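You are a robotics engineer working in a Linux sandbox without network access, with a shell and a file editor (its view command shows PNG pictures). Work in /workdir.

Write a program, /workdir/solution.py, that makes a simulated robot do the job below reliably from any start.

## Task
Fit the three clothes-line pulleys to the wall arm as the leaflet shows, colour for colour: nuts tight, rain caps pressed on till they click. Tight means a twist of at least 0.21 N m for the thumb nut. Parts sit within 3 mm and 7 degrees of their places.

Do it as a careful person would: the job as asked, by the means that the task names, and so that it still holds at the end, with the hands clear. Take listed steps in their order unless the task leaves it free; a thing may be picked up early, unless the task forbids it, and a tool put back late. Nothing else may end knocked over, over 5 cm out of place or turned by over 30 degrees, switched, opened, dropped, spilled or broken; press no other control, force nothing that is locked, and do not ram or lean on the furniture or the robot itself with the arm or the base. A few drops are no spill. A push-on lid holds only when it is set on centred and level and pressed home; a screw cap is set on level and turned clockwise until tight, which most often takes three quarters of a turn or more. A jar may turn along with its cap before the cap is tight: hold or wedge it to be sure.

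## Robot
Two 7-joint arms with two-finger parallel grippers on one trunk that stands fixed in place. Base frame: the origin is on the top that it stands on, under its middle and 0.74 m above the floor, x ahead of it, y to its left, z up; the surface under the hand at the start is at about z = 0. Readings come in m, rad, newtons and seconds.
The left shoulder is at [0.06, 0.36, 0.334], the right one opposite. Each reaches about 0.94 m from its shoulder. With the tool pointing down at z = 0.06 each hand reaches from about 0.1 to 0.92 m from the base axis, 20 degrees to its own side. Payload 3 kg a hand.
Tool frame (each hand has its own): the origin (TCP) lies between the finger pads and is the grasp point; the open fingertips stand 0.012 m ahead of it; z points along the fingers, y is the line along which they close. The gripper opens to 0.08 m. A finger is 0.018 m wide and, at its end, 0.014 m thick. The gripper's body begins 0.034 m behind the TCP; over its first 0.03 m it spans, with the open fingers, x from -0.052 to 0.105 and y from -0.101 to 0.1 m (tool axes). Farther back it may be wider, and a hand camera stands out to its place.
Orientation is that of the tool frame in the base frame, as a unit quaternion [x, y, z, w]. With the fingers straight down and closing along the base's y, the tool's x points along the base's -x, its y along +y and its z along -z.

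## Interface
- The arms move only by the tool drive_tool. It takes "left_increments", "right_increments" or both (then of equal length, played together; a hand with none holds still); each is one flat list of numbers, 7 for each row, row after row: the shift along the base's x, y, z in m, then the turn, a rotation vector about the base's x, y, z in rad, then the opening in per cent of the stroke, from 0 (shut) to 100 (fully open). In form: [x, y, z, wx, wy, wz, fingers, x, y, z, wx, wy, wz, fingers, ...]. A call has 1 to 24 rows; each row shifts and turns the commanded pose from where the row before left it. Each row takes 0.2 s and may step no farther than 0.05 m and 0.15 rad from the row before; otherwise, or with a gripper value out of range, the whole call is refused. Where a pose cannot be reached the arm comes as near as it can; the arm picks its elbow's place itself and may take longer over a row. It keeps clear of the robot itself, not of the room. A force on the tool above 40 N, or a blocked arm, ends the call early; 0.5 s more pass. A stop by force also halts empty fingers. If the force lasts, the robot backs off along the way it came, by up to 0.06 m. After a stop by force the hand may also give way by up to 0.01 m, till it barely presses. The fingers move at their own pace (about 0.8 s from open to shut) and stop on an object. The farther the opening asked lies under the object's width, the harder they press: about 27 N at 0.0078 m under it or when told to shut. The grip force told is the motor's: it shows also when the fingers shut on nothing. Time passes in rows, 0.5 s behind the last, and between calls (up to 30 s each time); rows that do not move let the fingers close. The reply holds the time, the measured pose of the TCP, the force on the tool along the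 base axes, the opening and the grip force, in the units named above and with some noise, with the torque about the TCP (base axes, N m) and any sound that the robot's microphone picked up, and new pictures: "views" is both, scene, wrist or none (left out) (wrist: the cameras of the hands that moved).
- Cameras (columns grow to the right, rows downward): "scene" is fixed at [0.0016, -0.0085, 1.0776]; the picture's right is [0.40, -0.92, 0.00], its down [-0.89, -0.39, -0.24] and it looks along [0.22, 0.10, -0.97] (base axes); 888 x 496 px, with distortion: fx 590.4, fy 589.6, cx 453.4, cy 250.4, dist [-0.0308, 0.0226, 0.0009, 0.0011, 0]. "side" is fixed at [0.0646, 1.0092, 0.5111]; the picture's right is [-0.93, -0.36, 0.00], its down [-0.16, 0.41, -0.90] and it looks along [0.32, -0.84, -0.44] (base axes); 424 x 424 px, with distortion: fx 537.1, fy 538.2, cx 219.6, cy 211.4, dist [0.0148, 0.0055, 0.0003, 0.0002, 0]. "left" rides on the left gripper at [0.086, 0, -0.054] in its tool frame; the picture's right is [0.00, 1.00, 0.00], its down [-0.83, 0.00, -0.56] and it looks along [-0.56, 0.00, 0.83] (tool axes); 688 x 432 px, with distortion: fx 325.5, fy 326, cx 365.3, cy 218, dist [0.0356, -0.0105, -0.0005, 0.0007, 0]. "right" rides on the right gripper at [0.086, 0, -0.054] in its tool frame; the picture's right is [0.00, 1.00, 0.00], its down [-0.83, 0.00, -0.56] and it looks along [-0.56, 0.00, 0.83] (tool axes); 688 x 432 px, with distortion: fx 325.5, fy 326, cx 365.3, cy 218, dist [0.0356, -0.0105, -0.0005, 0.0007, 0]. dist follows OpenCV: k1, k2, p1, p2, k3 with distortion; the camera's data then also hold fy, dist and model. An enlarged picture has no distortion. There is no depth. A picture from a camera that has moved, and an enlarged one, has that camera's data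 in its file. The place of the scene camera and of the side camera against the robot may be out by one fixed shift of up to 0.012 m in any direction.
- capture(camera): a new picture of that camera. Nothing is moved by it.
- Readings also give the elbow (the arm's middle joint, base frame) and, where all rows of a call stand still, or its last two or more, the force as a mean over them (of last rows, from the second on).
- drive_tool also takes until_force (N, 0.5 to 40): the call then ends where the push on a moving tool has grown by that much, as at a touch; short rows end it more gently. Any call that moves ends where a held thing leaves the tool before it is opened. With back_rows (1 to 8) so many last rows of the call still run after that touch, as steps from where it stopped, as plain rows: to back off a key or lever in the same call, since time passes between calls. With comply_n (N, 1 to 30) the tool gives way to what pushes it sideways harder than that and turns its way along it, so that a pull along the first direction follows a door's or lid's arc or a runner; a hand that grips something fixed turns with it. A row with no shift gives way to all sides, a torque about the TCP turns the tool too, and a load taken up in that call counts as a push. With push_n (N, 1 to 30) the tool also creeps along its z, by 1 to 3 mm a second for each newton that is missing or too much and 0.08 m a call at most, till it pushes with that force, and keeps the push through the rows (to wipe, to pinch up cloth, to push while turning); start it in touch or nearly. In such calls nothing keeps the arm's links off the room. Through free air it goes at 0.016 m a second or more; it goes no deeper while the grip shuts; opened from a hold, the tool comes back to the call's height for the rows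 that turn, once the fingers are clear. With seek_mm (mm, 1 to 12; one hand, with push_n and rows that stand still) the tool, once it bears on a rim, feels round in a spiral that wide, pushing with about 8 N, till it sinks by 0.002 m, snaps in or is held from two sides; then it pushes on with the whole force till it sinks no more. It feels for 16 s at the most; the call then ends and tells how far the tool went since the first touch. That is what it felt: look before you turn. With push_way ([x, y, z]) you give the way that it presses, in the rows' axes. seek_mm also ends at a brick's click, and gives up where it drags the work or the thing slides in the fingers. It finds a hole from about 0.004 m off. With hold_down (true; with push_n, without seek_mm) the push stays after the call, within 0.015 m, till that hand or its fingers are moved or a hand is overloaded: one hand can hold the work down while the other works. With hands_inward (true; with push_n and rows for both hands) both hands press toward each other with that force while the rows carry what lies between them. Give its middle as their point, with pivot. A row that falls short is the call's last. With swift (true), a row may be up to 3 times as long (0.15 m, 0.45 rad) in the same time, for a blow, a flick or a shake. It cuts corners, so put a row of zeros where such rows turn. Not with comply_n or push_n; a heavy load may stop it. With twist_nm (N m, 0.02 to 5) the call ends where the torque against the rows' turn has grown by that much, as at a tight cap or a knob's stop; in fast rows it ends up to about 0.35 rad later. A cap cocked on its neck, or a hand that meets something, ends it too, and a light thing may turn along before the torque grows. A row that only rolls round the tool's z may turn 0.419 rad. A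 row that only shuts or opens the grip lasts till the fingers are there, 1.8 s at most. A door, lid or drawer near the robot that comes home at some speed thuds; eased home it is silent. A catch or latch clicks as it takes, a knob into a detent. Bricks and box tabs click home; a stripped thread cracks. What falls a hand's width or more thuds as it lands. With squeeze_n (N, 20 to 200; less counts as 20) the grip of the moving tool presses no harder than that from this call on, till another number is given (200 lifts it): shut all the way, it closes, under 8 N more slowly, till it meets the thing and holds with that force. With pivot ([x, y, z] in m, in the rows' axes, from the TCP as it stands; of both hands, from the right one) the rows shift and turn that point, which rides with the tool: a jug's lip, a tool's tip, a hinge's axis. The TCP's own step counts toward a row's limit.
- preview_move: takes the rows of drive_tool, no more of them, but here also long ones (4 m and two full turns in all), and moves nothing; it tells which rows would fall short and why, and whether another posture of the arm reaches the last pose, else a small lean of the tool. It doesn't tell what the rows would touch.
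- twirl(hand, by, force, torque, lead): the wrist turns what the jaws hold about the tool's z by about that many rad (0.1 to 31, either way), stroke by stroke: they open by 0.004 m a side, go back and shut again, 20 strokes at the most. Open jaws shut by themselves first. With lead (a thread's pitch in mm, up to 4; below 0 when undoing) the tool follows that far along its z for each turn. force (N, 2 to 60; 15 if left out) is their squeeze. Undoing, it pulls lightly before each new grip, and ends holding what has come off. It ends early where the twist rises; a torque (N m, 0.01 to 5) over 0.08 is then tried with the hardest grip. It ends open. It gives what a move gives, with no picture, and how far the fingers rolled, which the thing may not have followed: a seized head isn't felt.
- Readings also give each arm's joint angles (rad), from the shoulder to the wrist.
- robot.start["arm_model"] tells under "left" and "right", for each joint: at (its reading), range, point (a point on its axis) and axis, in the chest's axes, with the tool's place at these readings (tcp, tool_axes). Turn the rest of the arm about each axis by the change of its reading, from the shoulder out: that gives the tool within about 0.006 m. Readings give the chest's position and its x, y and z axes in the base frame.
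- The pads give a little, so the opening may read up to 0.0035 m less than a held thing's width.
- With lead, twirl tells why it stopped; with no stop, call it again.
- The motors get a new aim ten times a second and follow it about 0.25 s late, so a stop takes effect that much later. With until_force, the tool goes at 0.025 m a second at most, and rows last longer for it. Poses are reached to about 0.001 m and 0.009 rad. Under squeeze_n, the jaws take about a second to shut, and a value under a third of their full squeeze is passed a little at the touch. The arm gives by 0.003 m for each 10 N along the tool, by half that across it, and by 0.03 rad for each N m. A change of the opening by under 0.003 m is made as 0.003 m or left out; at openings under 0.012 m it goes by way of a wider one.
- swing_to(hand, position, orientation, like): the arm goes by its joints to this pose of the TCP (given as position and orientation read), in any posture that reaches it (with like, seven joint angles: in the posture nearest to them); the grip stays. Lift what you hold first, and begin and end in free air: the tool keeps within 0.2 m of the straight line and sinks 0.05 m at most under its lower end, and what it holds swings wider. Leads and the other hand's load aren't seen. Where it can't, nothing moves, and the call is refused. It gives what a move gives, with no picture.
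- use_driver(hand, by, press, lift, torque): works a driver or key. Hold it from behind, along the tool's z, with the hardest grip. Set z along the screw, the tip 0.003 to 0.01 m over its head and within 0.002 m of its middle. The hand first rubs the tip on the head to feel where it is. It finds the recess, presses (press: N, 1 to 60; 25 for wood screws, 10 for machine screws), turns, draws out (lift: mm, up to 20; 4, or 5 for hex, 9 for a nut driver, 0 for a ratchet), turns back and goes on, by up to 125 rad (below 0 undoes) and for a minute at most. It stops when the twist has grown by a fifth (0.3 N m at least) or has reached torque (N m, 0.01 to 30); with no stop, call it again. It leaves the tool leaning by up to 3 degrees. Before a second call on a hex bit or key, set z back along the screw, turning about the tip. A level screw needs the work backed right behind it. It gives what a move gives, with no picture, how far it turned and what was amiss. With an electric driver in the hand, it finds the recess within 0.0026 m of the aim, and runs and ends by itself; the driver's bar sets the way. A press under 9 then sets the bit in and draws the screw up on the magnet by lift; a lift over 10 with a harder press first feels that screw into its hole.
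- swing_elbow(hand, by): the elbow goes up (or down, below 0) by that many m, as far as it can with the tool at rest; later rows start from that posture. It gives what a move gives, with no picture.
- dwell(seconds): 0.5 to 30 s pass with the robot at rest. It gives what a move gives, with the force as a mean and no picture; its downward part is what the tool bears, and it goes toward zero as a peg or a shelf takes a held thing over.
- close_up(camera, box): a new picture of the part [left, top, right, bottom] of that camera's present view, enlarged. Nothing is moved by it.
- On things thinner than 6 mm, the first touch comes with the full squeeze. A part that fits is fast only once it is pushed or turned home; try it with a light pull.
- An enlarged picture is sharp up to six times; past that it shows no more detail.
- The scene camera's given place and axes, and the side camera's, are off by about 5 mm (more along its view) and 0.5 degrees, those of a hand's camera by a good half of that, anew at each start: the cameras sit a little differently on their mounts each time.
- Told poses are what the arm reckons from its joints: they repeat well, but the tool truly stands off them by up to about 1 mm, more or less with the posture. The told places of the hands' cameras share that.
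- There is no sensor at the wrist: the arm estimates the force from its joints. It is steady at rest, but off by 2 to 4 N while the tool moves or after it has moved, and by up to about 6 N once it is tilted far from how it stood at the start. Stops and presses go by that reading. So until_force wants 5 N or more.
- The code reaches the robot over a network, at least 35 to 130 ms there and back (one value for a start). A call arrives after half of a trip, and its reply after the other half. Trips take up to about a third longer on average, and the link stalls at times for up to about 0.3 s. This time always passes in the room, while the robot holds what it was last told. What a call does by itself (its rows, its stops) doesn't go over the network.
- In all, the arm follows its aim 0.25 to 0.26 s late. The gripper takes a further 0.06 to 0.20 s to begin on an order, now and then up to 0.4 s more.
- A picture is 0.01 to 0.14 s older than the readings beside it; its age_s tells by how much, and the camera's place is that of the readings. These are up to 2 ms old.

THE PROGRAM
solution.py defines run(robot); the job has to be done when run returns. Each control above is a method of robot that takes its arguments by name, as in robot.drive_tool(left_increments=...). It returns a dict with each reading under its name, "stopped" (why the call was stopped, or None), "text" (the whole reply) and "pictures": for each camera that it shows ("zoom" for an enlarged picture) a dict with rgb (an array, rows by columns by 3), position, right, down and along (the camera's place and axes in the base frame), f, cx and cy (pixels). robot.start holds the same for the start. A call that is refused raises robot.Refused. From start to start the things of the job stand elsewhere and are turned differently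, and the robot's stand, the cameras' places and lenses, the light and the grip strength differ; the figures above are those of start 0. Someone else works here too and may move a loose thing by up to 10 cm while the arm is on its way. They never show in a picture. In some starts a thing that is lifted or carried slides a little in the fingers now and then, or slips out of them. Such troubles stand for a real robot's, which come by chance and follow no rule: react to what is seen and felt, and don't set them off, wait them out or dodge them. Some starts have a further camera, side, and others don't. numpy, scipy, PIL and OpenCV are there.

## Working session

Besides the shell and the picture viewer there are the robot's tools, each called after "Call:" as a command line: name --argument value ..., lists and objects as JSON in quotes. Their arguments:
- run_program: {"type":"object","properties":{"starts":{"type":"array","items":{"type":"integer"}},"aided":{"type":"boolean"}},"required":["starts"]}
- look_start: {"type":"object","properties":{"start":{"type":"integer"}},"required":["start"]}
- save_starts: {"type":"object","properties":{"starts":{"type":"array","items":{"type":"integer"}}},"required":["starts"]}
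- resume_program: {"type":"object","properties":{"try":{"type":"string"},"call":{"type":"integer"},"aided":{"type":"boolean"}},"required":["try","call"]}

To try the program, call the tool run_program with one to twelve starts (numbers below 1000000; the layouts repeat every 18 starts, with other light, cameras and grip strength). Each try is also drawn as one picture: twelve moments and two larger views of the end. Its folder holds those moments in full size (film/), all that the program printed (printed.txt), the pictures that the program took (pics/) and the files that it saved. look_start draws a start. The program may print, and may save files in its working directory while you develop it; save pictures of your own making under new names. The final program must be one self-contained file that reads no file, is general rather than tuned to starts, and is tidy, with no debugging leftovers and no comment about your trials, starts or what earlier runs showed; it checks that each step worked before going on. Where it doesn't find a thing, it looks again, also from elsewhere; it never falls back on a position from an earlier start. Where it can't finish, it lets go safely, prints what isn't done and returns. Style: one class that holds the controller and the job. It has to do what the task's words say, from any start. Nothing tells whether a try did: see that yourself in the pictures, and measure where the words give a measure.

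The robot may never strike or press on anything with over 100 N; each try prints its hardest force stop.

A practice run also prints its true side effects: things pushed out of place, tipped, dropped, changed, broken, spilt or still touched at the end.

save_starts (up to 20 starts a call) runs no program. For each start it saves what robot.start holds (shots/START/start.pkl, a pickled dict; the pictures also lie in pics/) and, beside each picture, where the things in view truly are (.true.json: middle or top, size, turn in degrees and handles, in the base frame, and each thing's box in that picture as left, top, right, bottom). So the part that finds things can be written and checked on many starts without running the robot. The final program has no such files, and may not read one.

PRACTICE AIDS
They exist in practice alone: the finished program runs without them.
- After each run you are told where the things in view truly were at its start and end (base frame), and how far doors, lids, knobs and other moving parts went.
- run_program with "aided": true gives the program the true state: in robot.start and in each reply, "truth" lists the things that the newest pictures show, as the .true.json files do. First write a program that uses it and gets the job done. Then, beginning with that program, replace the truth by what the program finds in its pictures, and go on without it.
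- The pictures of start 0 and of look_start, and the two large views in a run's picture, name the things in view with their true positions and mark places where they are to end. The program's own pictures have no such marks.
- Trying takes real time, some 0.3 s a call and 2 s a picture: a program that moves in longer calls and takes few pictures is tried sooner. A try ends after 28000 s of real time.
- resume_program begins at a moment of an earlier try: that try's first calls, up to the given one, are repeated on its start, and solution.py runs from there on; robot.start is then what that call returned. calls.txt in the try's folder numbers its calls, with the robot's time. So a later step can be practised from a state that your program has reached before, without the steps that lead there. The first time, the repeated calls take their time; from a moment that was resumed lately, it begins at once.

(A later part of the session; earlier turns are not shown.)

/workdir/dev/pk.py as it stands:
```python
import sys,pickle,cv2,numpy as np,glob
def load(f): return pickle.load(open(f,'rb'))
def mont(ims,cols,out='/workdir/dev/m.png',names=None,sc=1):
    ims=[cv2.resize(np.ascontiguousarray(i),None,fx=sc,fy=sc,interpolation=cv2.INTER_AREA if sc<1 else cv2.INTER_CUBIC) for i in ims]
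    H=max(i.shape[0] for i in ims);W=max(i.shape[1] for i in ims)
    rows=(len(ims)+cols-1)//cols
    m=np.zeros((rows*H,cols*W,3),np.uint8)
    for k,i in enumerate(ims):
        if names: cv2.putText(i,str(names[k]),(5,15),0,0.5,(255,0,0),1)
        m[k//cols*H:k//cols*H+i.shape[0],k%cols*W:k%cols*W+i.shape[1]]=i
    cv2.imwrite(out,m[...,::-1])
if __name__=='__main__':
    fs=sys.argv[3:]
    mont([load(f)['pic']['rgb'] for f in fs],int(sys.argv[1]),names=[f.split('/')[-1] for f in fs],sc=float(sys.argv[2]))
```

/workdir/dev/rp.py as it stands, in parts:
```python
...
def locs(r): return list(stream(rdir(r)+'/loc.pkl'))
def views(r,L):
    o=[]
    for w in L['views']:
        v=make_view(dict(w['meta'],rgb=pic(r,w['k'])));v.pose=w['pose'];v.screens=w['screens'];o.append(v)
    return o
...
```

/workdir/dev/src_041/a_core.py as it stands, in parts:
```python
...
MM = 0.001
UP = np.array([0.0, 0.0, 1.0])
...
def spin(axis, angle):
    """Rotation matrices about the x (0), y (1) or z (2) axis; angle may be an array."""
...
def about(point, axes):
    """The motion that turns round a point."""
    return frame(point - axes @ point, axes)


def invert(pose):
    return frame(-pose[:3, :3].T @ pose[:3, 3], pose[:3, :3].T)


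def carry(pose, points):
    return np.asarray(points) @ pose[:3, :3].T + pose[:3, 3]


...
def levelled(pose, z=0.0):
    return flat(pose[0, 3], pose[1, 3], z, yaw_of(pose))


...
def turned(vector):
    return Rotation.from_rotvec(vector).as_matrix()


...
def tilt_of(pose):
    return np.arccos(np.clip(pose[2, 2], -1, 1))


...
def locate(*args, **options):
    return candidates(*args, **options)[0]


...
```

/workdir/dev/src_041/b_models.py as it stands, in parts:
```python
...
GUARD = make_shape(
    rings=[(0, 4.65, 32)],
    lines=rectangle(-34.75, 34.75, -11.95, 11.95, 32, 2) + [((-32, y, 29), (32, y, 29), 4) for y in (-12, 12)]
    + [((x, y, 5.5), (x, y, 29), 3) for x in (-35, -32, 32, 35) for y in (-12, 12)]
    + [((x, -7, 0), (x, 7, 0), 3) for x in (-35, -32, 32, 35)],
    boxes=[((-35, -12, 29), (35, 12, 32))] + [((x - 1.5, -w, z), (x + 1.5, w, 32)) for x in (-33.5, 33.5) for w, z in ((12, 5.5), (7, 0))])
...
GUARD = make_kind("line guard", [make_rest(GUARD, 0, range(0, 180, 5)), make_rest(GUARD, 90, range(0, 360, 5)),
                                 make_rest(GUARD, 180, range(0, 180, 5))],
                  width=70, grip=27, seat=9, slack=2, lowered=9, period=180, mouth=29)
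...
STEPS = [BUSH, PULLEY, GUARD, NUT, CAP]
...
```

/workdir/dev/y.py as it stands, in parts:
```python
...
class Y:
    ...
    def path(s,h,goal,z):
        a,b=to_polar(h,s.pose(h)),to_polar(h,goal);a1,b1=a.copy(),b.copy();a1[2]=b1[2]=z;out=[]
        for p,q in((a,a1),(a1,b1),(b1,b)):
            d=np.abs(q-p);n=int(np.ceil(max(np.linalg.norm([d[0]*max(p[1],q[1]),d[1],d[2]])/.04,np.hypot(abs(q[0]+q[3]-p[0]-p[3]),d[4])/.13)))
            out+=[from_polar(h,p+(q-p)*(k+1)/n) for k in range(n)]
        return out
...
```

```bash
cd /workdir; cat src/b_models.py src/c_arms.py; cat dev/hook.py; cat dev/rp.py
```

```text
# ---------------------------------------------------------------- the things of the job (mm)

ROOM_FREEDOM = [0.01, 0.01, 4 * MM, 0.004, 0.004, 0.1]
LEVEL_FREEDOM = [4 * MM, 4 * MM, 2 * MM, 1e-4, 1e-4, 0.1]
STUDS = np.array([-100, 0, 100])
BEAM_TOP, STUD_TOP, TRAY_FLOOR = 14 * MM, 68.3 * MM, 4 * MM
WALL_ARM = make_shape(
    rings=[(x, 3, 68.3) for x in STUDS],
    lines=[edge for x in STUDS for s in (-33.5, 33.5) for edge in rectangle(x + s - 2.25, x + s + 2.25, -7.65, 7.65, 14, 2)]
    + [((-195, y, 14), (155, y, 14), 7) for y in (-20, 20)] + [((155, -20, 14), (155, 20, 14), 4)]
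    + rectangle(-205, -200, -60, 60, 60, 6),
    walls=[(x, 4, 14, 67.3) for x in STUDS],
    boxes=[((-200, -20, 0), (155, 20, 14)), ((-205, -60, 0), (-200, 60, 60)),
           *[((-200, -2, 14), (-200 + 11 * k, 2, 64 - 10 * k)) for k in (1, 2, 3, 4)]])
TRAY = make_shape(
    lines=[((-128, y, 14), (128, y, 14), 8) for y in (-93.5, -90, 90, 93.5)]
    + [((x, -77, 14), (x, 77, 14), 6) for x in (-144.5, -141, 141, 144.5)],
    boxes=[((x - 3, -93.5, 0), (x + 3, 93.5, 14)) for x in (-141.5, 141.5)]
    + [((-144.5, y - 3, 0), (144.5, y + 3, 14)) for y in (-90.5, 90.5)])
BUSH = make_shape(rings=[(0, 13, 0), (0, 13, 4), (0, 6.8, 24), (0, 4.25, 24)], walls=[(0, 13, 0, 4), (0, 7.5, 4, 23.2), (0, 6.8, 23, 24)])
PULLEY = make_shape(rings=[(0, 29, 0), (0, 29, 18), (0, 9, 18)], walls=[(0, 29, z, z + 4.5) for z in (0, 4.5, 9, 13.5)])
GUARD = make_shape(
    rings=[(0, 4.65, 32)],
    lines=rectangle(-34.75, 34.75, -11.95, 11.95, 32, 2) + [((-32, y, 29), (32, y, 29), 4) for y in (-12, 12)]
    + [((x, y, 5.5), (x, y, 29), 3) for x in (-35, -32, 32, 35) for y in (-12, 12)]
    + [((x, -7, 0), (x, 7, 0), 3) for x in (-35, -32, 32, 35)],
    boxes=[((-35, -12, 29), (35, 12, 32))] + [((x - 1.5, -w, z), (x + 1.5, w, 32)) for x in (-33.5, 33.5) for w, z in ((12, 5.5), (7, 0))])
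NUT_CORNERS = 15 * spin(2, np.radians(np.arange(15, 400, 30)))[:, :2, 0]
NUT = make_shape(rings=[(0, 5, 14)], lines=[((*a, z), (*b, z), 2) for a, b in zip(NUT_CORNERS, NUT_CORNERS[1:]) for z in (4, 14)],
                 walls=[(0, 14.55, 4, 9), (0, 14.55, 9, 14), (0, 9, 0, 4)])
CAP_WALLS = [(0, 8, 0, 14), (0, 5.5, 14, 15.8), (0, 3, 15, 17)]
CAP_DOME = [(x, 0, 4.8 + np.sqrt(149 - x * x)) for x in np.linspace(-8, 8, 6)]
CAP = make_shape(rings=[(0, 8, 0), (0, 8, 14)], walls=CAP_WALLS)
LYING_CAP = make_shape(rings=[(0, 8, 0)], lines=zip(CAP_DOME, CAP_DOME[1:]), walls=CAP_WALLS[:1])


class Kind(Bag):
    __eq__, __hash__ = object.__eq__, object.__hash__


def make_rest(shape, tilt, yaws):
    """A way to stand or lie, tilted about the part's x: its pose over a level place on the floor,
    and the turns in which it has to be looked for."""
    axes = spin(0, np.radians(tilt))
    points = skin(shape) @ axes.T
    pose = frame((0, -points[:, 1].mean() * abs(axes[2, 1]), -points[:, 2].min()), axes)
    return Bag(shape=shape, pose=pose, yaws=np.radians(yaws), upset=tilt > 0, on_side=0 < tilt < 180,
               freedom=(np.reshape(LEVEL_FREEDOM, (2, 3)) @ np.abs(axes)).ravel())


def make_kind(name, rests, width, grip, seat, slack, lowered, period, mouth=0):
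    """A kind of part: its width between the fingers, how far above its foot it is gripped, where its
    foot is when it is home, how much higher it may then seem, how low the fingers take it, the turn
    (degrees) that leaves it looking the same, and how far above its foot its hole begins."""
    points = skin(rests[0].shape)
    return Kind(name=name, shape=rests[0].shape, skin=points, height=points[:, 2].max(), rests=rests,
                width=width * MM, grip=grip * MM, seat=seat * MM, slack=slack * MM, lowered=lowered * MM,
                period=np.radians(period), mouth=mouth * MM)


BUSH = make_kind("axle bush", [make_rest(BUSH, 0, [0]), make_rest(BUSH, 106, range(0, 360, 10))],
                 width=15, grip=18.5, seat=14, slack=1.7, lowered=14, period=15)
PULLEY = make_kind("pulley", [make_rest(PULLEY, 0, [0])],
                   width=58, grip=10, seat=18, slack=0.3, lowered=26, period=15)
GUARD = make_kind("line guard", [make_rest(GUARD, 0, range(0, 180, 5)), make_rest(GUARD, 90, range(0, 360, 5)),
                                 make_rest(GUARD, 180, range(0, 180, 5))],
                  width=70, grip=27, seat=9, slack=2, lowered=9, period=180, mouth=29)
NUT = make_kind("thumb nut", [make_rest(NUT, 0, [0, 10, 20])],
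                width=29, grip=10.5, seat=41, slack=2.5, lowered=48, period=30)
CAP = make_kind("rain cap", [make_rest(CAP, 0, [0]), make_rest(LYING_CAP, 90, range(0, 360, 10))],
                width=16, grip=11.5, seat=59.5, slack=3, lowered=59.5, period=15)
STEPS = [BUSH, PULLEY, GUARD, NUT, CAP]
PITCH = 1.25 * MM
WALL_ARM_SKIN, TRAY_SKIN, TRAY_HALF = skin(WALL_ARM), skin(TRAY), (0.141, 0.09)
SHEET_CORNERS = [(0, -212, 1), (0, 212, 1), (152, 212, 264), (152, -212, 264)]
LEAFLET = make_shape(lines=[(SHEET_CORNERS[i - 1], SHEET_CORNERS[i], 8) for i in range(4)])
COLOURS = ("red", "green", "blue")


def on_sheet(across, up):
    """Points on the leaflet, in its frame, from mm across it and up its slope."""
    return np.stack(np.broadcast_arrays(up * 0.5, across, up * 0.866 + 1), -1) * MM


PLAN_PANEL = on_sheet(np.arange(-208, -96, 0.4), np.arange(25, 110, 0.4)[:, None])
SHEET_SKIN = on_sheet(np.linspace(-215, 215, 30), np.linspace(0, 308, 22)[:, None]).reshape(-1, 3)


def colour_of(view, kind, pose):
    """A pulley's colour, from its upper face; other parts are all alike."""
    if kind is not PULLEY:
        return None
    face = carry(pose, spin(2, np.arange(24) * np.pi / 12) @ (0.019, 0, 0.018))
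    pixels = project(view, face[in_sight(view, face)] if in_sight(view, face).any() else face)
    return COLOURS[np.median(sample(view.rgb, pixels[None])[0], 0).argmax()]


def read_plan(view, leaflet):
    """The pulleys' colours, from the wall plate on, in the leaflet's view from above; None if unclear."""
    panel = cv2.GaussianBlur(sample(view.rgb, project(view, carry(leaflet, PLAN_PANEL))).astype(np.float32), (0, 0), 1) + 1
    panel /= cv2.blur(cv2.morphologyEx(panel, cv2.MORPH_CLOSE, np.ones((61, 15))), (15, 15))
    ink = cv2.morphologyEx(np.uint8(panel.min(2) < 0.75), cv2.MORPH_CLOSE, np.ones((21, 1)))
    ink = cv2.morphologyEx(ink, cv2.MORPH_OPEN, np.ones((11, 11)))
    count, labels, stats, _ = cv2.connectedComponentsWithStats(ink)
    if count < 2:
        return None
    drawing = 1 + stats[1:, cv2.CC_STAT_AREA].argmax()
    left, _, width, height, _ = stats[drawing]
    places = []
    for channel in range(3):
        lead = (panel[..., channel] - np.delete(panel, channel, 2).max(2)) * (labels == drawing)
        columns = np.nonzero(lead > max(0.04, 0.6 * lead.max()))[1]
        if len(columns) < 20:
            return None
        places.append((np.median(columns) - left) / width)
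    spacing = np.diff(np.sort(places))
    if width < 3 * height or spacing.min() < 0.18 or spacing.max() > 0.38:
        return None
    towards_tip = np.sign(np.mean(places) - 0.5)  # the pulleys sit nearer to the tip than to the plate
    return [COLOURS[i] for i in np.argsort(towards_tip * np.array(places))]


# ---------------------------------------------------------------- the arms

SIDE = {"left": 1, "right": -1}
SHOULDER = {hand: np.array([0.06, 0.36 * side, 0.334]) for hand, side in SIDE.items()}
JOINT_LOW = np.array([-1.728, 0.105, -1.5, -0.576, -3.648])  # joints 2, 4, 5, 6 and 7
JOINT_HIGH = np.array([1.728, 3.037, 1.5, 3.124, 2.077])
WRIST_FLIP = -0.2  # joint 6; beyond it the wrist may turn over
PAD, FINGERTIP = 3.5 * MM * UP, 12 * MM * UP  # in the tool's frame
CAMERA = frame((0.086, 0, -0.054), spin(1, -0.5984) @ spin(2, np.pi / 2))
HAND = make_shape(boxes=[((-20, -103, -62), (20, 103, -34)), ((-31, -106, -125), (31, 103, -62)),
                         ((-54, -18, -85), (-20, 18, -45)), ((20, -7, -100), (82, 7, -65)),
                         ((78, -22, -85), (102, 22, -48)), ((102, -22, -80), (111, 22, -58)),
                         ((-48, -90, -265), (48, 90, -108))])
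HAND_CORNERS = np.array([corner for box in HAND.boxes for corner in itertools.product(*box.T)])
POST_PLACES = [(60, 360, 65), (60, -360, 65), (0, 0, 40)]  # x, y and radius of the arms' feet and the camera's mast
POSTS = make_shape(boxes=[((x - r, y - r, -10), (x + r, y + r, 400)) for x, y, r in POST_PLACES])
TRUNK = np.vstack([skin(make_shape(walls=[(0, r, 0, 400)]), 0.02) + (x * MM, y * MM, 0) for x, y, r in POST_PLACES])
OPEN = 0.08
CLEAR_HEIGHT = 0.115  # the fingers and what they hold pass over all things of the job


def hand_pose(position, yaw, lean):
    """The fingers point down and close along a level line. At yaw 0 that is the base's y and the
    camera is toward -x; a lean above 0 points the fingers toward the camera's side."""
    return frame(position, spin(2, yaw) @ spin(1, lean) @ np.diag([-1.0, 1, -1]))


def pose_at(point, tool_point, yaw, lean):
    """The hand's pose that has a point of the tool at a point of the room."""
    return hand_pose(point, yaw, lean) @ frame(-np.asarray(tool_point))


def raised(pose, z=CLEAR_HEIGHT):
    return shifted(pose, UP * max(0, z - pose[2, 3]))


def to_polar(hand, pose):
    """Bearing and distance from the shoulder, height, yaw against the bearing, and lean."""
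    x, y, _ = pose[:3, 3] - SHOULDER[hand]
    bearing, yaw = np.arctan2(y, x), np.arctan2(-pose[0, 1], pose[1, 1])
    along = spin(2, -yaw) @ pose[:3, 2]
    middle = -0.8 * SIDE[hand]
    return np.array([bearing, np.hypot(x, y), pose[2, 3], wrap(yaw - bearing - middle) + middle,
                     np.arctan2(-along[0], -along[2])])


def from_polar(hand, polar):
    bearing, radius, z, yaw, lean = polar
    x, y = SHOULDER[hand][:2] + radius * np.array([np.cos(bearing), np.sin(bearing)])
    return hand_pose((x, y, z), yaw + bearing, lean)


def polar_path(hand, start, goal):
    """Poses on a way that swings round the shoulder and never winds the wrist past its limits."""
    a, b = to_polar(hand, start), to_polar(hand, goal)
    d = b - a
    count = int(max(np.linalg.norm([d[0] * max(a[1], b[1]), d[1], d[2]]) / 0.035, np.hypot(d[0] + d[3], d[4]) / 0.12)) + 1
    return [from_polar(hand, a + t * d) for t in np.arange(1, count + 1) / count]


def clearance(pose, gap, cloud):
    """The least distance of the hand and its fingers from the table and from a cloud of points."""
    lowest = carry(pose, HAND_CORNERS)[:, 2].min()
    away = np.linalg.norm(cloud - pose[:3, 3], axis=1)
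    body, fingers = (carry(invert(pose), cloud[near]) for near in ((away < 0.34) & (cloud[:, 2] > lowest - 0.03), away < 0.09))
    return min(lowest - TRAY_FLOOR - 2 * MM, distance(HAND, body).min(initial=0.03) - MM,
               distance(finger_shapes(gap)[1], fingers).min(initial=0.03))


def strain(hand, pose, gap, cloud):
    """How awkward it is to come down to a pose; inf where it can't be done."""
    room = min(joint_room(hand, pose), joint_room(hand, raised(pose)))
    if room < 0.045:
        return np.inf
    free = clearance(pose, gap, cloud)
    if free < 0.5 * MM:
        return np.inf
    return 0.04 / (room - 0.03) + 2.5 * MM / free + 0.06 * to_polar(hand, pose)[3] ** 2


def easiest(hand, poses, gap, cloud):
    return min(((strain(hand, pose, gap, cloud), pose) for pose in poses), key=lambda option: option[0])


def joint_room(hand, pose):
    """How far (rad) the joints stay from their limits at a pose, in the best posture with the elbow up."""
    mirror = np.diag([1.0, -SIDE[hand], 1])
    q7 = np.linspace(JOINT_LOW[4], JOINT_HIGH[4], 160)
    link6 = mirror @ pose[:3, :3] @ mirror @ spin(2, -q7)
    back = SHOULDER["right"] - mirror @ pose[:3, 3] + link6 @ (-0.088, 0, 0.207)
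    upper, fore = np.hypot(0.0825, 0.316), np.hypot(0.0825, 0.384)
    cosine = ((back ** 2).sum(1) - upper ** 2 - fore ** 2) / (2 * upper * fore)
    q4 = np.arccos(np.clip(cosine, -1, 1)) + np.arctan2(0.0825, 0.316) + np.arctan2(0.0825, 0.384)
    a = spin(1, -q4) @ (-0.0825, 0, -0.316) + (0.0825, 0, -0.384)
    b = np.einsum("nji,nj->ni", link6, back)
    q5 = np.arcsin(np.clip(-b[:, 1] / a[:, 0], -1, 1))
    q6 = wrap(np.arctan2(a[:, 0] * np.cos(q5), a[:, 2]) - np.arctan2(b[:, 0], b[:, 2]) - 1.3) + 1.3
    link3 = link6 @ spin(1, -q6) @ spin(2, -q5) @ spin(1, -q4)
    joints = np.c_[np.arccos(np.clip(link3[:, 2, 2], -1, 1)), q4, q5, q6, q7]
    room = np.minimum(np.minimum(joints - JOINT_LOW, JOINT_HIGH - joints).min(1), 4 * (0.97 - cosine))
    elbow_up = (np.abs(link3[:, 2, 1]) < 0.45) & ((link3[:, :, 1] * np.cross(back, UP)).sum(1) > 0)
    usable = elbow_up & (np.abs(b[:, 1]) < np.abs(a[:, 0]))
    highest = np.where(usable, np.abs(link3[:, 2, 1]), 1).argmin()
    return min(np.where(usable, room, -1).max(), q6[highest] - WRIST_FLIP)


# ======== dev hook (not part of the final program) ========
import os as _os, pickle as _pk, time as _tm, traceback as _tb
np.set_printoptions(precision=2, suppress=True, linewidth=200)
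_LOG = []; _T0 = _tm.time()
_SELF = []
def _log(*a):
    if _LOG: print(*a, file=_LOG[0]); _LOG[0].flush()
def _p6(T): return np.r_[T[:3, 3] * 1000, np.degrees(rotvec(T[:3, :3]))].round(1)
def _fmt(x):
    if isinstance(x, np.ndarray) and x.shape == (4, 4): return str(_p6(x))
    if isinstance(x, Kind): return x.name
    if isinstance(x, Bag) and hasattr(x, 'grasp'): return 'plan(%s %s %s stud %d polar %s)' % (x.hand, x.part.kind.name, x.part.colour, x.stud, (to_polar(x.hand, x.grasp) * [57.3, 1000, 1000, 57.3, 57.3]).round())
    if isinstance(x, Bag): return '.'
    if isinstance(x, (list, tuple)): return '(' + ', '.join(map(_fmt, x[:6])) + ')'
    if isinstance(x, float): return '%.4f' % x
    return str(x)[:90]
class _Proxy:
    def __init__(s, r):
        s.r = r; s.start = r.start; s.Refused = r.Refused; s.n = 0; s.k = 0; s.truth = None
        s.f = None if 'replay' in type(r).__dict__ else open('rec.pkl', 'wb'); s.save('start', {}, r.start)
    def save(s, name, kw, rep):
        if s.f:
            d = dict(rep); d['pictures'] = {k: {a: (b if a != 'rgb' else cv2.imencode('.jpg', b, [1, 97, cv2.IMWRITE_JPEG_SAMPLING_FACTOR, cv2.IMWRITE_JPEG_SAMPLING_FACTOR_444])[1] if False else None) for a, b in v.items()} for k, v in rep.get('pictures', {}).items()}
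            _pk.dump((s.n, name, kw, d), s.f); s.f.flush()
    def __getattr__(s, name):
        def call(**kw):
            try: rep = getattr(s.r, name)(**kw)
            except s.Refused as e:
                s.n += 1; _log('   #%d REFUSED' % s.n, name, e); raise
            s.n += 1; s.save(name, kw, rep)
            s.k += len(rep.get('pictures', {}))
            if rep.get('truth'): s.truth = rep['truth']
            if name == 'drive_tool':
                h = 'left' if 'left_increments' in kw else 'right'; inc = np.reshape(kw[h + '_increments'], (-1, 7))
                _log('   #%d t%.0f %s n%d d%s w%.2f g%.0f' % (s.n, rep['time'], h[0], len(inc), (inc[:, :3].sum(0) * 1000).round(1), inc[:, 5].sum(), inc[-1, 6]), {k: v for k, v in kw.items() if 'incr' not in k} or '',
                     '->', (np.array(rep[h + '_position']) * 1000).round(1), 'F', rep[h + '_contact_force'], 'Tz', rep[h + '_wrist_torque'][2], 'gap %.1f' % (rep[h + '_finger_gap'] * 1000), rep[h + '_gripper_force'],
                     (rep['stopped'] or '')[:110], [l for l in rep['text'].splitlines() if l.startswith('heard')] or '')
            elif name == 'preview_move': _log('   #%d preview' % s.n, rep['text'][:200])
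            else: _log('   #%d' % s.n, name, kw.get('box', ''), 'P%d' % s.k, (rep.get('stopped') or '')[:200])
            return rep
        return call
def _wrap(name):
    f = getattr(PulleyFitter, name)
    def g(self, *a, **k):
        if name in ('choose', 'make_fast') and _LF and not _os.path.exists('state_%d.pkl' % _PX[0].n): _pk.dump(dict({a: b for a, b in self.__dict__.items() if a not in ('robot', 'readings', 'loose', 'stacks', 'mistakes', 'carried') and not callable(b)}, readings={a: b for a, b in self.readings.items() if a != 'pictures'}, loose=[dict(p.__dict__, kind=STEPS.index(p.kind), rest=[r is p.rest for r in p.kind.rests].index(True)) for p in self.loose], stacks=[[(STEPS.index(k), 0) for k in s] for s in self.stacks], lens={h: (v.rgb.shape, v.lens) for h, v in self.lens.items()}), open('state_%d.pkl' % _PX[0].n, 'wb'))
        _log('>', name, _fmt(a), '[%.0f/%.0f]' % (_tm.time() - _T0, _tm.process_time())); r = f(self, *a, **k)
        if r is not None: _log('<', name, _fmt(r))
        if name == 'scan': _log('  loose', [(p.kind.name.split()[-1], p.colour or '', *(p.place[:2, 3] * 1000).round().astype(int).tolist(), int(np.degrees(tilt_of(p.pose))), '?' * int(p.doubtful)) for p in self.loose])
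        return r
    setattr(PulleyFitter, name, g)
for _n in dir(PulleyFitter):
    if _n in 'find_arm read_leaflet calibrate scan choose pick put line_up measure_held see_on_stud put_again press screw_down make_fast search_for fit_parts let_go twist_held set_down thread_on untwist withdraw'.split(): _wrap(_n)
_locate0 = locate
def locate(shape, poses, views, half, step, *a, **k):
    r = _locate0(shape, poses, views, half, step, *a, **k)
    import sys
    who = sys._getframe(1).f_code.co_name
    if who != 'candidates':
        _log('     locate', who, _p6(r[0]), 'share %.2f' % r[1], 'L%d' % _dump(who, shape, poses, views, half, step, a, k, r))
    return r
_NL = [0]; _LF = []
def _dump(who, shape, poses, views, half, step, a, k, r):
    _NL[0] += 1
    if _LF:
        _pk.dump(dict(i=_NL[0], who=who, shape=shape, poses=poses, views=[dict(k=v.k, pose=v.pose, screens=v.screens, meta=v.meta) for v in views], half=half, step=step, a=a, kw=k, r=r, truth=_PX[0].truth, n=_PX[0].n), _LF[0]); _LF[0].flush()
    return _NL[0]
_PX = []
_make_view0 = make_view
def make_view(picture, *a):
    v = _make_view0(picture, *a); v.k = _PX[0].k if _PX else -1; v.meta = {a: b for a, b in picture.items() if a != 'rgb'}
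    return v
_spot0 = PulleyFitter.spot_parts
def _spot(self, view, middle, half):
    _dump('spot_parts', None, middle, [view], half, 0, (), {}, None); return _spot0(self, view, middle, half)
PulleyFitter.spot_parts = _spot
def run(robot):
    _LOG[:] = [open(getattr(robot, 'logname', None) if 'replay' in type(robot).__dict__ else 'log.txt', 'w')]
    p = _Proxy(robot); _PX[:] = [p]; _LF[:] = [open('loc.pkl', 'wb')]
    try:
        if 'STATE' in globals():
            f = PulleyFitter.__new__(PulleyFitter); d = _pk.load(open(STATE, 'rb')); f.__dict__.update(d); f.robot = p
            f.loose = [Bag(**dict(q, kind=STEPS[q['kind']], rest=STEPS[q['kind']].rests[q.get('rest', 0)], place=q.get('place', q['pose']))) for q in d['loose']]; f.stacks = [[STEPS[k] for k, z in s] for s in d['stacks']]
            f.mistakes, f.carried, f.begun, f.unclear, f.clicked = [], None, d.get('begun'), d.get('unclear', []), d.get('clicked', False); f.mount = {h: frame(m[:3, 3], turned(rotvec(m[:3, :3]))) for h, m in f.mount.items()}; f.tool = {h: frame(m[:3, 3], turned(rotvec(m[:3, :3]))) for h, m in f.tool.items()}; d['aim'] = {h: frame(m[:3, 3], turned(rotvec(m[:3, :3]))) for h, m in d['aim'].items()}
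            f.lens = {h: Bag(rgb=np.zeros(v[0], np.uint8), lens=v[1]) for h, v in d['lens'].items()}; f.survey = lambda: None; f.aim = d.get('aim', dict(f.tool))
        else: f = PulleyFitter(p)
        globals().get('experiment', PulleyFitter.run)(f)
    except Exception:
        _log(_tb.format_exc()); print(_tb.format_exc().splitlines()[-1][:200])
"""tools for recorded runs"""
import sys,pickle,glob,cv2,numpy as np,os
sys.path.insert(0,'/workdir/dev')
from pk import mont
for _f in ('a_core','b_models','c_arms','d_job'): exec(open(f'/workdir/src/{_f}.py').read())
np.set_printoptions(precision=2,suppress=True,linewidth=170)
def rdir(r): return r if os.path.isdir(r) else sorted(glob.glob(f'/workdir/runs/{r}'))[-1]
@functools.lru_cache(None)
def picfiles(r):
    fs=sorted(glob.glob(rdir(r)+'/pics/*.png'),key=lambda f:int(os.path.basename(f).split('_')[0]));n0=os.path.basename(fs[0]).split('_')[0]
    n=sum(len(d.get('pictures',{})) for i,_,_,d in stream(rdir(r)+'/rec.pkl') if i>0)
    return fs[len(fs)-n:]
def pic(r,k): return np.ascontiguousarray(cv2.imread(picfiles(r)[k-1])[...,::-1])
def stream(f):
    f=open(f,'rb')
    while True:
        try: yield pickle.load(f)
        except Exception: return
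def locs(r): return list(stream(rdir(r)+'/loc.pkl'))
def views(r,L):
    o=[]
    for w in L['views']:
        v=make_view(dict(w['meta'],rgb=pic(r,w['k'])));v.pose=w['pose'];v.screens=w['screens'];o.append(v)
    return o
def p6(T): return np.r_[T[:3,3]*1000,np.degrees(rotvec(T[:3,:3]))].round(1)
def bright(im): return np.uint8(255*(im/255)**.7)
def draw(v,shape,pose,im=None,col=(255,0,0),others=()):
    im=bright(v.rgb) if im is None else im
    P,_=visible_outline(v,shape,pose,others)
    if len(P):
      for u in project(v,carry(pose,P)): cv2.circle(im,tuple(int(a) for a in np.round(np.clip(u,-999,9999)*16)),12,col,-1,cv2.LINE_AA,4)
    return im
def others_of(L): return L['a'][1] if len(L['a'])>1 else L['kw'].get('others',())
if __name__=='__main__':
    r=sys.argv[1];ims=[];names=[];A=None
    for a in sys.argv[2:]:
        if a[0]=='P': ims.append(bright(pic(r,int(a[1:]))));names.append(a)
        elif a[0]=='L':
            A=A or {L['i']:L for L in locs(r)};L=A[int(a[1:])]
            for v in views(r,L): ims.append(draw(v,L['shape'],L['r'][0],others=others_of(L)));names.append('%s %s %.2f'%(a,L['who'],L['r'][1]))
        else: r=a;A=None
    mont(ims,2,names=names,sc=1 if len(ims)<7 else .75)
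```

```bash
cd /workdir; grep -n "def press" -A24 dev/src_036/d_job.py; grep -n "def work_down" -A16 dev/src_036/d_job.py; ls dev/x; cat dev/sumry.sh; ls runs | tail -30; nproc
```

```text
549:    def press(self, kind, stud, foot):
550-        """Presses a part down with the flat fingertips, beside the stud. Tells whether it did so with full force."""
551-        hand = self.upright_hand(stud)
552-        gap = 0.0 if kind is CAP else 0.009 if kind is BUSH else 0.024
553-        top = self.on_stud(stud, kind.seat + kind.height)[:3, 3]
554-        cloud = self.cloud()
555-        cloud = cloud[np.linalg.norm(cloud[:, :2] - top[:2], axis=1) > 0.03]
556-        poses = [pose_at(top, FINGERTIP, yaw, 0) for yaw in np.radians(np.arange(0, 360, 15))]
557-        home = easiest(hand, poses, gap, cloud)[1]
558-        self.opening[hand] = gap
559-        self.travel(hand, raised(home))
560-        self.feel_down(hand, shifted(home, (foot - kind.seat + 2 * MM) * UP), 15, step=4 * MM)
561-        firm = self.work_down(hand, shifted(home, -0.018 * UP), top, PRESS, 0.25)
562-        self.lift(hand)
563-        return firm
564-
565-    def put_again(self, kind, stud, pose):
566-        """Takes a part that sits badly off its stud and puts it on anew."""
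567-        place = self.on_stud(stud, pose[2, 3]) @ flat(0, 0, 0, yaw_of(pose))
568-        part = Bag(kind=kind, rest=kind.rests[0], place=place, pose=place, doubtful=False, colour=None)
569-        plan = self.choose(kind, [part], [stud])
570-        if plan is None:
571-            raise Stuck("the %s sits badly and can't be reached" % kind.name)
572-        self.opening[plan.hand] = OPEN
573-        self.travel(plan.hand, shifted(plan.grasp, 0.04 * UP))
95:    def work_down(self, hand, goal, centre, force, twist):
96-        """Pushes on toward the goal with a twist to and fro about an upright line, which eases a part in.
97-        Tells whether it came to push with that force."""
98-        start = self.aim[hand]
99-        twists = itertools.cycle(twist * np.array([0.5, 1, 0.5, 0, -0.5, -1, -0.5, 0]))
100-        poses = [about(centre, spin(2, angle)) @ shifted(start, share * (goal - start)[:3, 3])
101-                 for share, angle in zip(np.linspace(0, 1, 25)[1:], twists)]
102-        return self.drive(hand, poses, rest=0, until_force=force) is not None
103-
104-    def lift(self, hand, z=CLEAR_HEIGHT):
105-        self.drive(hand, straight(self.aim[hand], raised(self.aim[hand], z), 0.02))
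106-
107-    def set_fingers(self, hand, opening, **options):
108-        self.opening[hand] = min(opening, OPEN)
109-        self.drive(hand, [], rest=2, **options)
110-
111-    def route(self, hand, goal):
err.py
exp.py
facet.py
facet2.py
nut1.py
nut2.py
nut3.py
nut4.py
press1.py
tilt_chk.py
#!/bin/bash
cd /workdir
for r in runs/$1_*; do echo "${r#runs/} snaps $(grep -c "heard: .*snap" $r/log.txt) $(grep -o "heard: [^']*" $r/log.txt | grep -v snap | cut -c8-40 | sort | uniq -c | tr '\n' ';') press $(grep "^> press" $r/log.txt | cut -c10-10 | tr -d '\n') again $(grep -c "^> put_again" $r/log.txt) lineups $(grep -c "^> line_up" $r/log.txt) screw $(grep -c "^> screw_down" $r/log.txt) seek $(grep -c seek_mm $r/log.txt) tw $(grep "^< twist_held" $r/log.txt | cut -c14-17 | tr '\n' ' ')"; done
036_start76
036_start77
036_start78
036_start79
036_start80
036_start83
036_start84
036_start85
036_start87
036_start88
037_start80
038_start80
039_start88
040_start49
041_start1001
041_start11018
041_start12131
041_start13244
041_start2114
041_start3227
041_start4340
041_start5453
041_start6566
041_start7679
041_start8792
041_start9905
042_start9905
043_start9905
044_start9905
045_start9905
2
```

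```bash
cd /workdir; for s in 80 85; do echo == $s; grep -n "> press" -A14 runs/036_start$s/log.txt | grep -v locate | cut -c1-260 | grep -n -i "force" | head -20; done
```

```text
== 80
3:207-   #103 t183 l n14 d[  0.    0.  -50.9] w0.00 g30 {'until_force': 15} -> [338.  181.1  64.5] F [0.6, 1.0, 1.5] Tz 0.14 gap 24.1 0.0  
4:208-   #104 t187 l n24 d[  0.    0.  -34.1] w0.00 g30 {'until_force': 30} -> [338.9 180.5  48.4] F [-0.8, 0.3, 4.4] Tz 0.1 gap 24.3 0.3 stopped in row 18 (left hand): the force on the tool passed its limit at 81 N (the readings are from after the 
17:259-   #128 t228 l n17 d[  0.    0.  -63.9] w0.00 g30 {'until_force': 15} -> [341.2 -19.   50.9] F [-0.6, 0.6, 0.2] Tz 0.31 gap 24.5 0.0  
18:260-   #129 t232 l n24 d[  0.    0.  -21.1] w0.00 g30 {'until_force': 30} -> [341.6 -20.2  48.4] F [-0.5, 1.3, 3.8] Tz 0.13 gap 24.5 0.0 stopped in row 17 (left hand): the force on the tool changed by as much as was asked; the commanded pose now l 
31:311-   #153 t272 l n14 d[  0.    0.  -51.4] w0.00 g30 {'until_force': 15} -> [339.9  81.5  63.9] F [0.4, -0.2, 0.7] Tz 0.06 gap 24.1 0.1  
32:312-   #154 t277 l n24 d[  0.    0.  -33.6] w0.00 g30 {'until_force': 30} -> [340.4  80.7  48.4] F [-0.7, 1.3, 4.2] Tz 0.02 gap 24.1 0.0 stopped in row 19 (left hand): the force on the tool changed by as much as was asked; the commanded pose now l 
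45:848-   #503 t885 r n7 d[  0.    0.  -22.5] w0.00 g0 {'until_force': 15} -> [337.  177.7  92.8] F [-1.0, -0.2, 0.9] Tz 0.06 gap 0.0 20.3  
46:849-   #504 t890 r n24 d[  0.   0. -22.] w0.00 g0 {'until_force': 30} -> [337.9 178.7  88.6] F [-0.7, 0.7, 2.7] Tz 0.24 gap 0.0 20.4 stopped in row 22 (right hand): the force on the tool changed by as much as was asked; the commanded pose now  ['heard: snap']
== 85
5:225-   #116 t225 r n15 d[  0.    0.  -52.8] w0.00 g30 {'until_force': 15} -> [289.8 181.8  62. ] F [1.9, 0.8, -1.2] Tz 0.22 gap 23.7 0.1  
6:226-   #117 t230 r n24 d[  0.    0.  -32.2] w0.00 g30 {'until_force': 30} -> [290.5 182.9  48.3] F [0.7, 1.2, -0.7] Tz 0.16 gap 23.7 0.1 stopped in row 21 (right hand): the force on the tool changed by as much as was asked; the commanded pose now  
17:280-   #143 t278 l n14 d[  0.    0.  -50.1] w0.00 g30 {'until_force': 15} -> [285.7 -18.1  65.7] F [0.8, -0.5, 5.0] Tz 0.14 gap 23.9 1.2  
18:281-   #144 t282 l n24 d[  0.    0.  -34.9] w0.00 g30 {'until_force': 30} -> [286.7 -18.8  48.8] F [0.0, 0.8, 3.5] Tz 0.03 gap 23.9 0.4 stopped in row 18 (left hand): the force on the tool passed its limit at 40 N (the readings are from after the 
31:332-   #168 t326 l n15 d[  0.    0.  -52.1] w0.00 g30 {'until_force': 15} -> [286.8  81.9  63.3] F [-0.7, -0.5, 2.9] Tz 0.15 gap 23.9 0.1  
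32:333-   #169 t331 l n24 d[  0.    0.  -32.9] w0.00 g30 {'until_force': 30} -> [287.8  81.2  48.7] F [-1.4, 1.2, 7.7] Tz 0.04 gap 23.9 0.1 stopped in row 20 (left hand): the force on the tool changed by as much as was asked; the commanded pose now l 
```

```bash
cd /workdir; dev/sumry.sh 041; dev/sumry.sh 036; for s in 4340 5453 6566 9905 11018 12131; do echo == $s; head -c 700 runs/041_start$s/printed.txt; done
```

```text
041_start1001 snaps 3  press appp again 0 lineups 15 screw 3 seek 0 tw 0.46 0.42 0.37 
041_start11018 snaps 0  press ppppppppp again 0 lineups 6 screw 0 seek 0 tw 
041_start12131 snaps 0  press ap again 0 lineups 4 screw 0 seek 0 tw 
041_start13244 snaps 3  press ppppr again 0 lineups 15 screw 3 seek 2 tw 0.00 0.53 0.00 0.35 0.00 0.41 
041_start2114 snaps 3  press pppppp again 0 lineups 15 screw 3 seek 2 tw 0.40 0.50 0.27 0.49 
041_start3227 snaps 3  press ppp again 0 lineups 15 screw 3 seek 2 tw 0.31 0.39 0.45 
041_start4340 snaps 0  press pp again 0 lineups 8 screw 0 seek 3 tw 
041_start5453 snaps 0  press pppppppp again 0 lineups 6 screw 0 seek 0 tw 
041_start6566 snaps 0  press  again 0 lineups 3 screw 0 seek 1 tw 
041_start7679 snaps 3  press appppp again 0 lineups 15 screw 3 seek 0 tw 0.55 0.43 0.30 
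041_start8792 snaps 3  press ppp again 0 lineups 16 screw 3 seek 0 tw 0.00 0.35 0.00 0.44 0.00 0.52 
041_start9905 snaps 0  press pppppp again 0 lineups 4 screw 0 seek 0 tw 
036_start73 snaps 3  press pppr again 0 lineups 15 screw 3 seek 1 tw 0.39 0.40 0.76 
036_start75 snaps 3  press ppppp again 0 lineups 15 screw 3 seek 0 tw 0.38 0.40 0.00 0.48 
036_start76 snaps 3  press pppr again 0 lineups 15 screw 3 seek 0 tw 0.00 0.37 0.00 0.34 0.33 
036_start77 snaps 3  press ppp again 0 lineups 16 screw 3 seek 0 tw 0.45 0.00 0.47 0.47 
036_start78 snaps 3  press ppp again 0 lineups 15 screw 3 seek 0 tw 0.47 0.33 0.39 
036_start79 snaps 3  press ppp again 0 lineups 15 screw 3 seek 1 tw 0.00 0.63 0.68 0.40 
036_start80 snaps 3  press pppr again 0 lineups 15 screw 3 seek 0 tw 0.00 0.00 0.57 0.00 0.00 0.33 0.39 
036_start83 snaps 3  press appp again 0 lineups 15 screw 3 seek 1 tw 0.00 0.44 0.20 0.35 0.50 
036_start84 snaps 3  press ppp again 0 lineups 18 screw 3 seek 1 tw 0.57 0.00 0.49 0.56 
036_start85 snaps 3  press ppp again 0 lineups 15 screw 3 seek 1 tw 0.31 0.56 0.59 
036_start87 snaps 3  press ppp again 0 lineups 15 screw 3 seek 0 tw 0.00 0.36 0.40 0.38 
036_start88 snaps 3  press ppppprr again 0 lineups 15 screw 3 seek 1 tw 0.50 0.45 0.37 
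== 4340
Trying again: the pulley won't line up with its stud
Trying again: the wall arm is not where it was
Not finished: no pulley can be found and reached
Stud 1 still lacks: pulley, line guard, thumb nut, rain cap
Stud 2 still lacks: line guard, thumb nut, rain cap
Stud 3 still lacks: line guard, thumb nut, rain cap
== 5453
Not finished: the pulley won't go home
Stud 1 still lacks: line guard, thumb nut, rain cap
Stud 2 still lacks: pulley, line guard, thumb nut, rain cap
Stud 3 still lacks: line guard, thumb nut, rain cap
== 6566
Trying again: stopped in row 8 (left hand): the held thing left the tool; the commanded pose is now the measured one
Not finished: no axle bush can be found and reached
Stud 1 still lacks: pulley, line guard, thumb nut, rain cap
Stud 2 still lacks: pulley, line guard, thumb nut, rain cap
Stud 3 still lacks: axle bush, pulley, line guard, thumb nut, rain cap
== 9905
Not finished: the pulley won't go home
Stud 1 still lacks: pulley, line guard, thumb nut, rain cap
Stud 2 still lacks: pulley, line guard, thumb nut, rain cap
Stud 3 still lacks: pulley, line guard, thumb nut, rain cap
== 11018
Not finished: the pulley won't go home
Stud 1 still lacks: line guard, thumb nut, rain cap
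Stud 2 still lacks: pulley, line guard, thumb nut, rain cap
Stud 3 still lacks: line guard, thumb nut, rain cap
== 12131
Trying again: the right arm fell short
Trying again: the right arm fell short
Trying again: the right arm fell short
Trying again: the right arm fell short
Trying again: the right arm fell short
Trying again: the right arm fell short
Trying again: the right arm fell short
Trying again: the right arm fell short
Trying again: the right arm fell short
Trying again: the right arm fell short
Not finished: too many mishaps
Stud 1 still lacks: pulley, line guard, thumb nut, rain cap
Stud 2 still lacks: pulley, line guard, thumb nut, rain cap
Stud 3 still lacks: pulley, line guard, thumb nut, rain cap
```

```bash
cd /workdir; cat dev/x/press1.py; cat dev/x/tilt_chk.py; cat dev/x/exp.py; cat dev/sp.py | head -40
```

```text
STATE='/workdir/runs/017_start34/state_136.pkl'
def experiment(f):
    h='left';top=f.on_stud(1,.036)[:3,3]
    home=hand_pose(top+UP*.012,to_polar(h,f.tool[h])[[0,3]].sum(),0)
    f.opening[h]=.024;f.travel(h,raised(home))
    f.feel_down(h,shifted(home,-2*MM*UP),6,step=4*MM)
    o=[]
    for n,dz,w in [(8,1,0),(4,.5,0),(4,.5,0),(1,0,0),(4,0,.1),(4,.5,-.1),(4,.5,.1),(4,1,-.1),(4,.5,0),(4,.5,.1),(4,.5,0)]:
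        a=f.aim[h];s=f.drive(h,[frame(a[:3,3]-UP*dz*MM*i,spin(2,w*i)@a[:3,:3]) for i in range(1,n+1)],rest=0)
        o.append('%s %.1f:%.0f %s'%((n,dz,w),f.tool[h][2,3]*1000,f.force(h)[2],f.force(h)[:2]))
        if s: break
    print('\n'.join(o))
    f.drive(h,straight(f.aim[h],raised(f.aim[h]),.02))
import sys;sys.path.insert(0,'/workdir/dev')
from rp import *
from multiprocessing import Pool
def one(r):
    out=[]
    for L in locs(r):
        if L['who'] in ('see_on_stud','height_on_stud') and len(L['shape'].points)==len(GUARD.shape.points):
            vs=views(r,L);top=GUARD.height*UP
            ps=[p@about(top,spin(0,t)) for p in L['poses'] for t in (0,-.2,.2)]
            p,s=locate(L['shape'],ps,vs,L['half'],L['step'],*L['a'],**L['kw'])
            out.append('L%d %.2f>%.2f t%.0f top%.1f;'%(L['i'],L['r'][1],s,np.degrees(tilt_of(p)),carry(p,GUARD.skin)[:,2].max()*1000-32))
    return r[-7:]+' '+' '.join(out)
if __name__=='__main__':
    for o in Pool(4).map(one,sorted(glob.glob('/workdir/runs/033_*'))+['/workdir/runs/035_start58']): print(o)
STATE='/workdir/runs/041_start9905/state_100.pkl'
def experiment(f):
    f.note(f.robot.start); f.aim=dict(f.tool); hand='left'; f.opening[hand]=0.0
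    out=[]; s0=f.aim[hand]; base=15.7*MM; c=np.array([0.2872,0.0645,0])
    import pickle
    L=[l for l in _stream('/workdir/runs/041_start9905/loc.pkl') if l['who']=='look_for' and l['n']<=95][-1]
    c=L['r'][0][:3,3]; 
    for d in DELTAS:
        s=about(c,spin(2,np.radians(d)))@s0
        f.move_to(hand,s); f.move_to(hand,shifted(s,(base+0.043-s[2,3])*UP))
        st=f.feel_down(hand,shifted(s,(base+0.016-s[2,3])*UP),9,step=1.5*MM)
        o='d%s foot %.1f F%s'%(d,(f.tool[hand][2,3]-base)*1000,f.force(hand).round(0))
        f.move_to(hand,shifted(s,(base+0.043-s[2,3])*UP)); out.append(o+' up F%s'%f.force(hand).round(0))
    print('\n'.join(out))
def _stream(p):
    import pickle
    fh=open(p,'rb')
    while True:
        try: yield pickle.load(fh)
        except EOFError: return
DELTAS=[7.5,7.5,15,4,11,-4]
import sys;sys.path.insert(0,'/workdir/dev')
from rp import *
r=sys.argv[1];A=[L for L in locs(r) if L['who']=='spot_parts'];ims=[]
for j in map(int,sys.argv[2:]):
    L=A[j];v=views(r,L)[0];middle,half=L['poses'],L['half'];im=bright(v.rgb)
    for kind in (PULLEY,GUARD,NUT,BUSH,CAP):
        yaws=np.radians(np.arange(0,180,5) if kind is GUARD else [0,10,20] if kind is NUT else [0])
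        C=candidates(kind.shape,[flat(*middle,2*MM,y) for y in yaws],[v],(*half,0),1.5*MM,LEVEL_FREEDOM,keep=10)
        print(j,kind.name,[(*p6(p)[:3].round().astype(int).tolist(),round(float(s),2)) for p,s in C if s>.3])
        for p,s in C:
            if s>.4: draw(v,kind.shape,p,im,(255,0,0) if s>.48 else (0,0,255))
    ims.append(im)
mont(ims,2)
```

```bash
cd /workdir; cat > dev/x/tilt2.py <<'E'
import sys;sys.path.insert(0,'/workdir/dev')
from rp import *
from multiprocessing import Pool
KN={len(k.shape.points):k for k in STEPS}
def one(r):
    out=[];last=None
    for L in locs(r):
        if L['who']=='see_on_stud' and L['views'][0]['k']!=last:
            last=L['views'][0]['k'];kind=KN[len(L['shape'].points)]
            vs=views(r,L);hole=(kind.mouth+kind.height)/2*UP
            lev=[p for p in L['poses'] if tilt_of(p)<.05]
            res=[]
            for tilts,askew in (([np.zeros(3)],0.05 if kind is GUARD else 0.01),(spin(2,np.arange(8)*np.pi/4)@(0.22,0,0),0.1)):
                ps=[p@about(hole,turned(t)) for p in lev for t in tilts]
                p,s=locate(L['shape'],ps,vs,L['half'],L['step'],[MM,MM,3*MM,askew,askew,.1],L['a'][1])
                q=invert(levelled(lev[0],0))@p
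                res.append((s,np.degrees(tilt_of(p)),carry(p,kind.skin)[:,2].max()*1000-kind.height*1000,np.linalg.norm(carry(q,hole)[:2])*1000))
            out.append((r[-9:],L['i'],kind.name,L['r'][1],res))
    return out
if __name__=='__main__':
    R=sum(Pool(2).map(one,sorted(glob.glob('/workdir/runs/036_*'))+sorted(glob.glob('/workdir/runs/041_*'))),[])
    pickle.dump(R,open('/workdir/dev/x/tilt2.pkl','wb'))
    print(len(R))
    for r,i,k,s0,(a,b) in R:
        if b[0]>a[0]+.05 or a[0]<.5: print(r,i,k,'%.2f'%s0,'level s%.2f t%.0f f%.1f c%.1f'%a,'| tilt s%.2f t%.0f f%.1f c%.1f'%b)
E
time python3 dev/x/tilt2.py
```

```text
452
6_start75 83 thumb nut 0.84 level s0.84 t0 f40.5 c0.2 | tilt s0.92 t0 f40.2 c0.5
6_start83 109 rain cap 0.71 level s0.71 t0 f60.9 c0.4 | tilt s0.97 t8 f61.0 c0.5
6_start85 44 pulley 0.38 level s0.38 t0 f30.8 c1.3 | tilt s0.99 t12 f36.5 c0.9
6_start85 105 rain cap 0.87 level s0.87 t0 f60.0 c0.3 | tilt s0.93 t9 f59.7 c0.6
tart11018 50 pulley 0.82 level s0.82 t1 f35.1 c1.1 | tilt s0.92 t2 f35.3 c1.0
tart12131 38 pulley 0.17 level s0.17 t0 f37.7 c1.0 | tilt s0.86 t12 f35.0 c1.6
tart12131 42 pulley 0.20 level s0.20 t0 f28.2 c0.9 | tilt s0.91 t12 f34.9 c1.7
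tart13244 80 thumb nut 0.86 level s0.86 t0 f39.0 c0.7 | tilt s0.92 t1 f39.1 c0.8
start2114 107 rain cap 0.91 level s0.91 t0 f60.0 c0.2 | tilt s0.97 t12 f59.4 c1.1
start3227 104 rain cap 0.85 level s0.85 t0 f59.0 c0.2 | tilt s0.92 t14 f57.9 c1.6
start4340 59 pulley 0.30 level s0.30 t0 f29.6 c1.1 | tilt s0.93 t17 f38.0 c1.4
start4340 63 pulley 0.20 level s0.20 t0 f30.3 c1.2 | tilt s0.85 t17 f38.5 c1.4
start5453 48 pulley 0.94 level s0.94 t0 f31.2 c0.2 | tilt s0.99 t1 f31.3 c0.2
start6566 18 axle bush 0.02 level s0.02 t0 f33.5 c0.5 | tilt s0.06 t12 f36.8 c1.4
start8792 111 rain cap 0.92 level s0.92 t0 f61.7 c0.4 | tilt s0.97 t12 f60.7 c1.0
start9905 25 axle bush 0.64 level s0.64 t0 f13.0 c0.5 | tilt s0.70 t2 f13.9 c0.2
real	1m3.942s
user	1m55.339s
sys	0m2.071s
```

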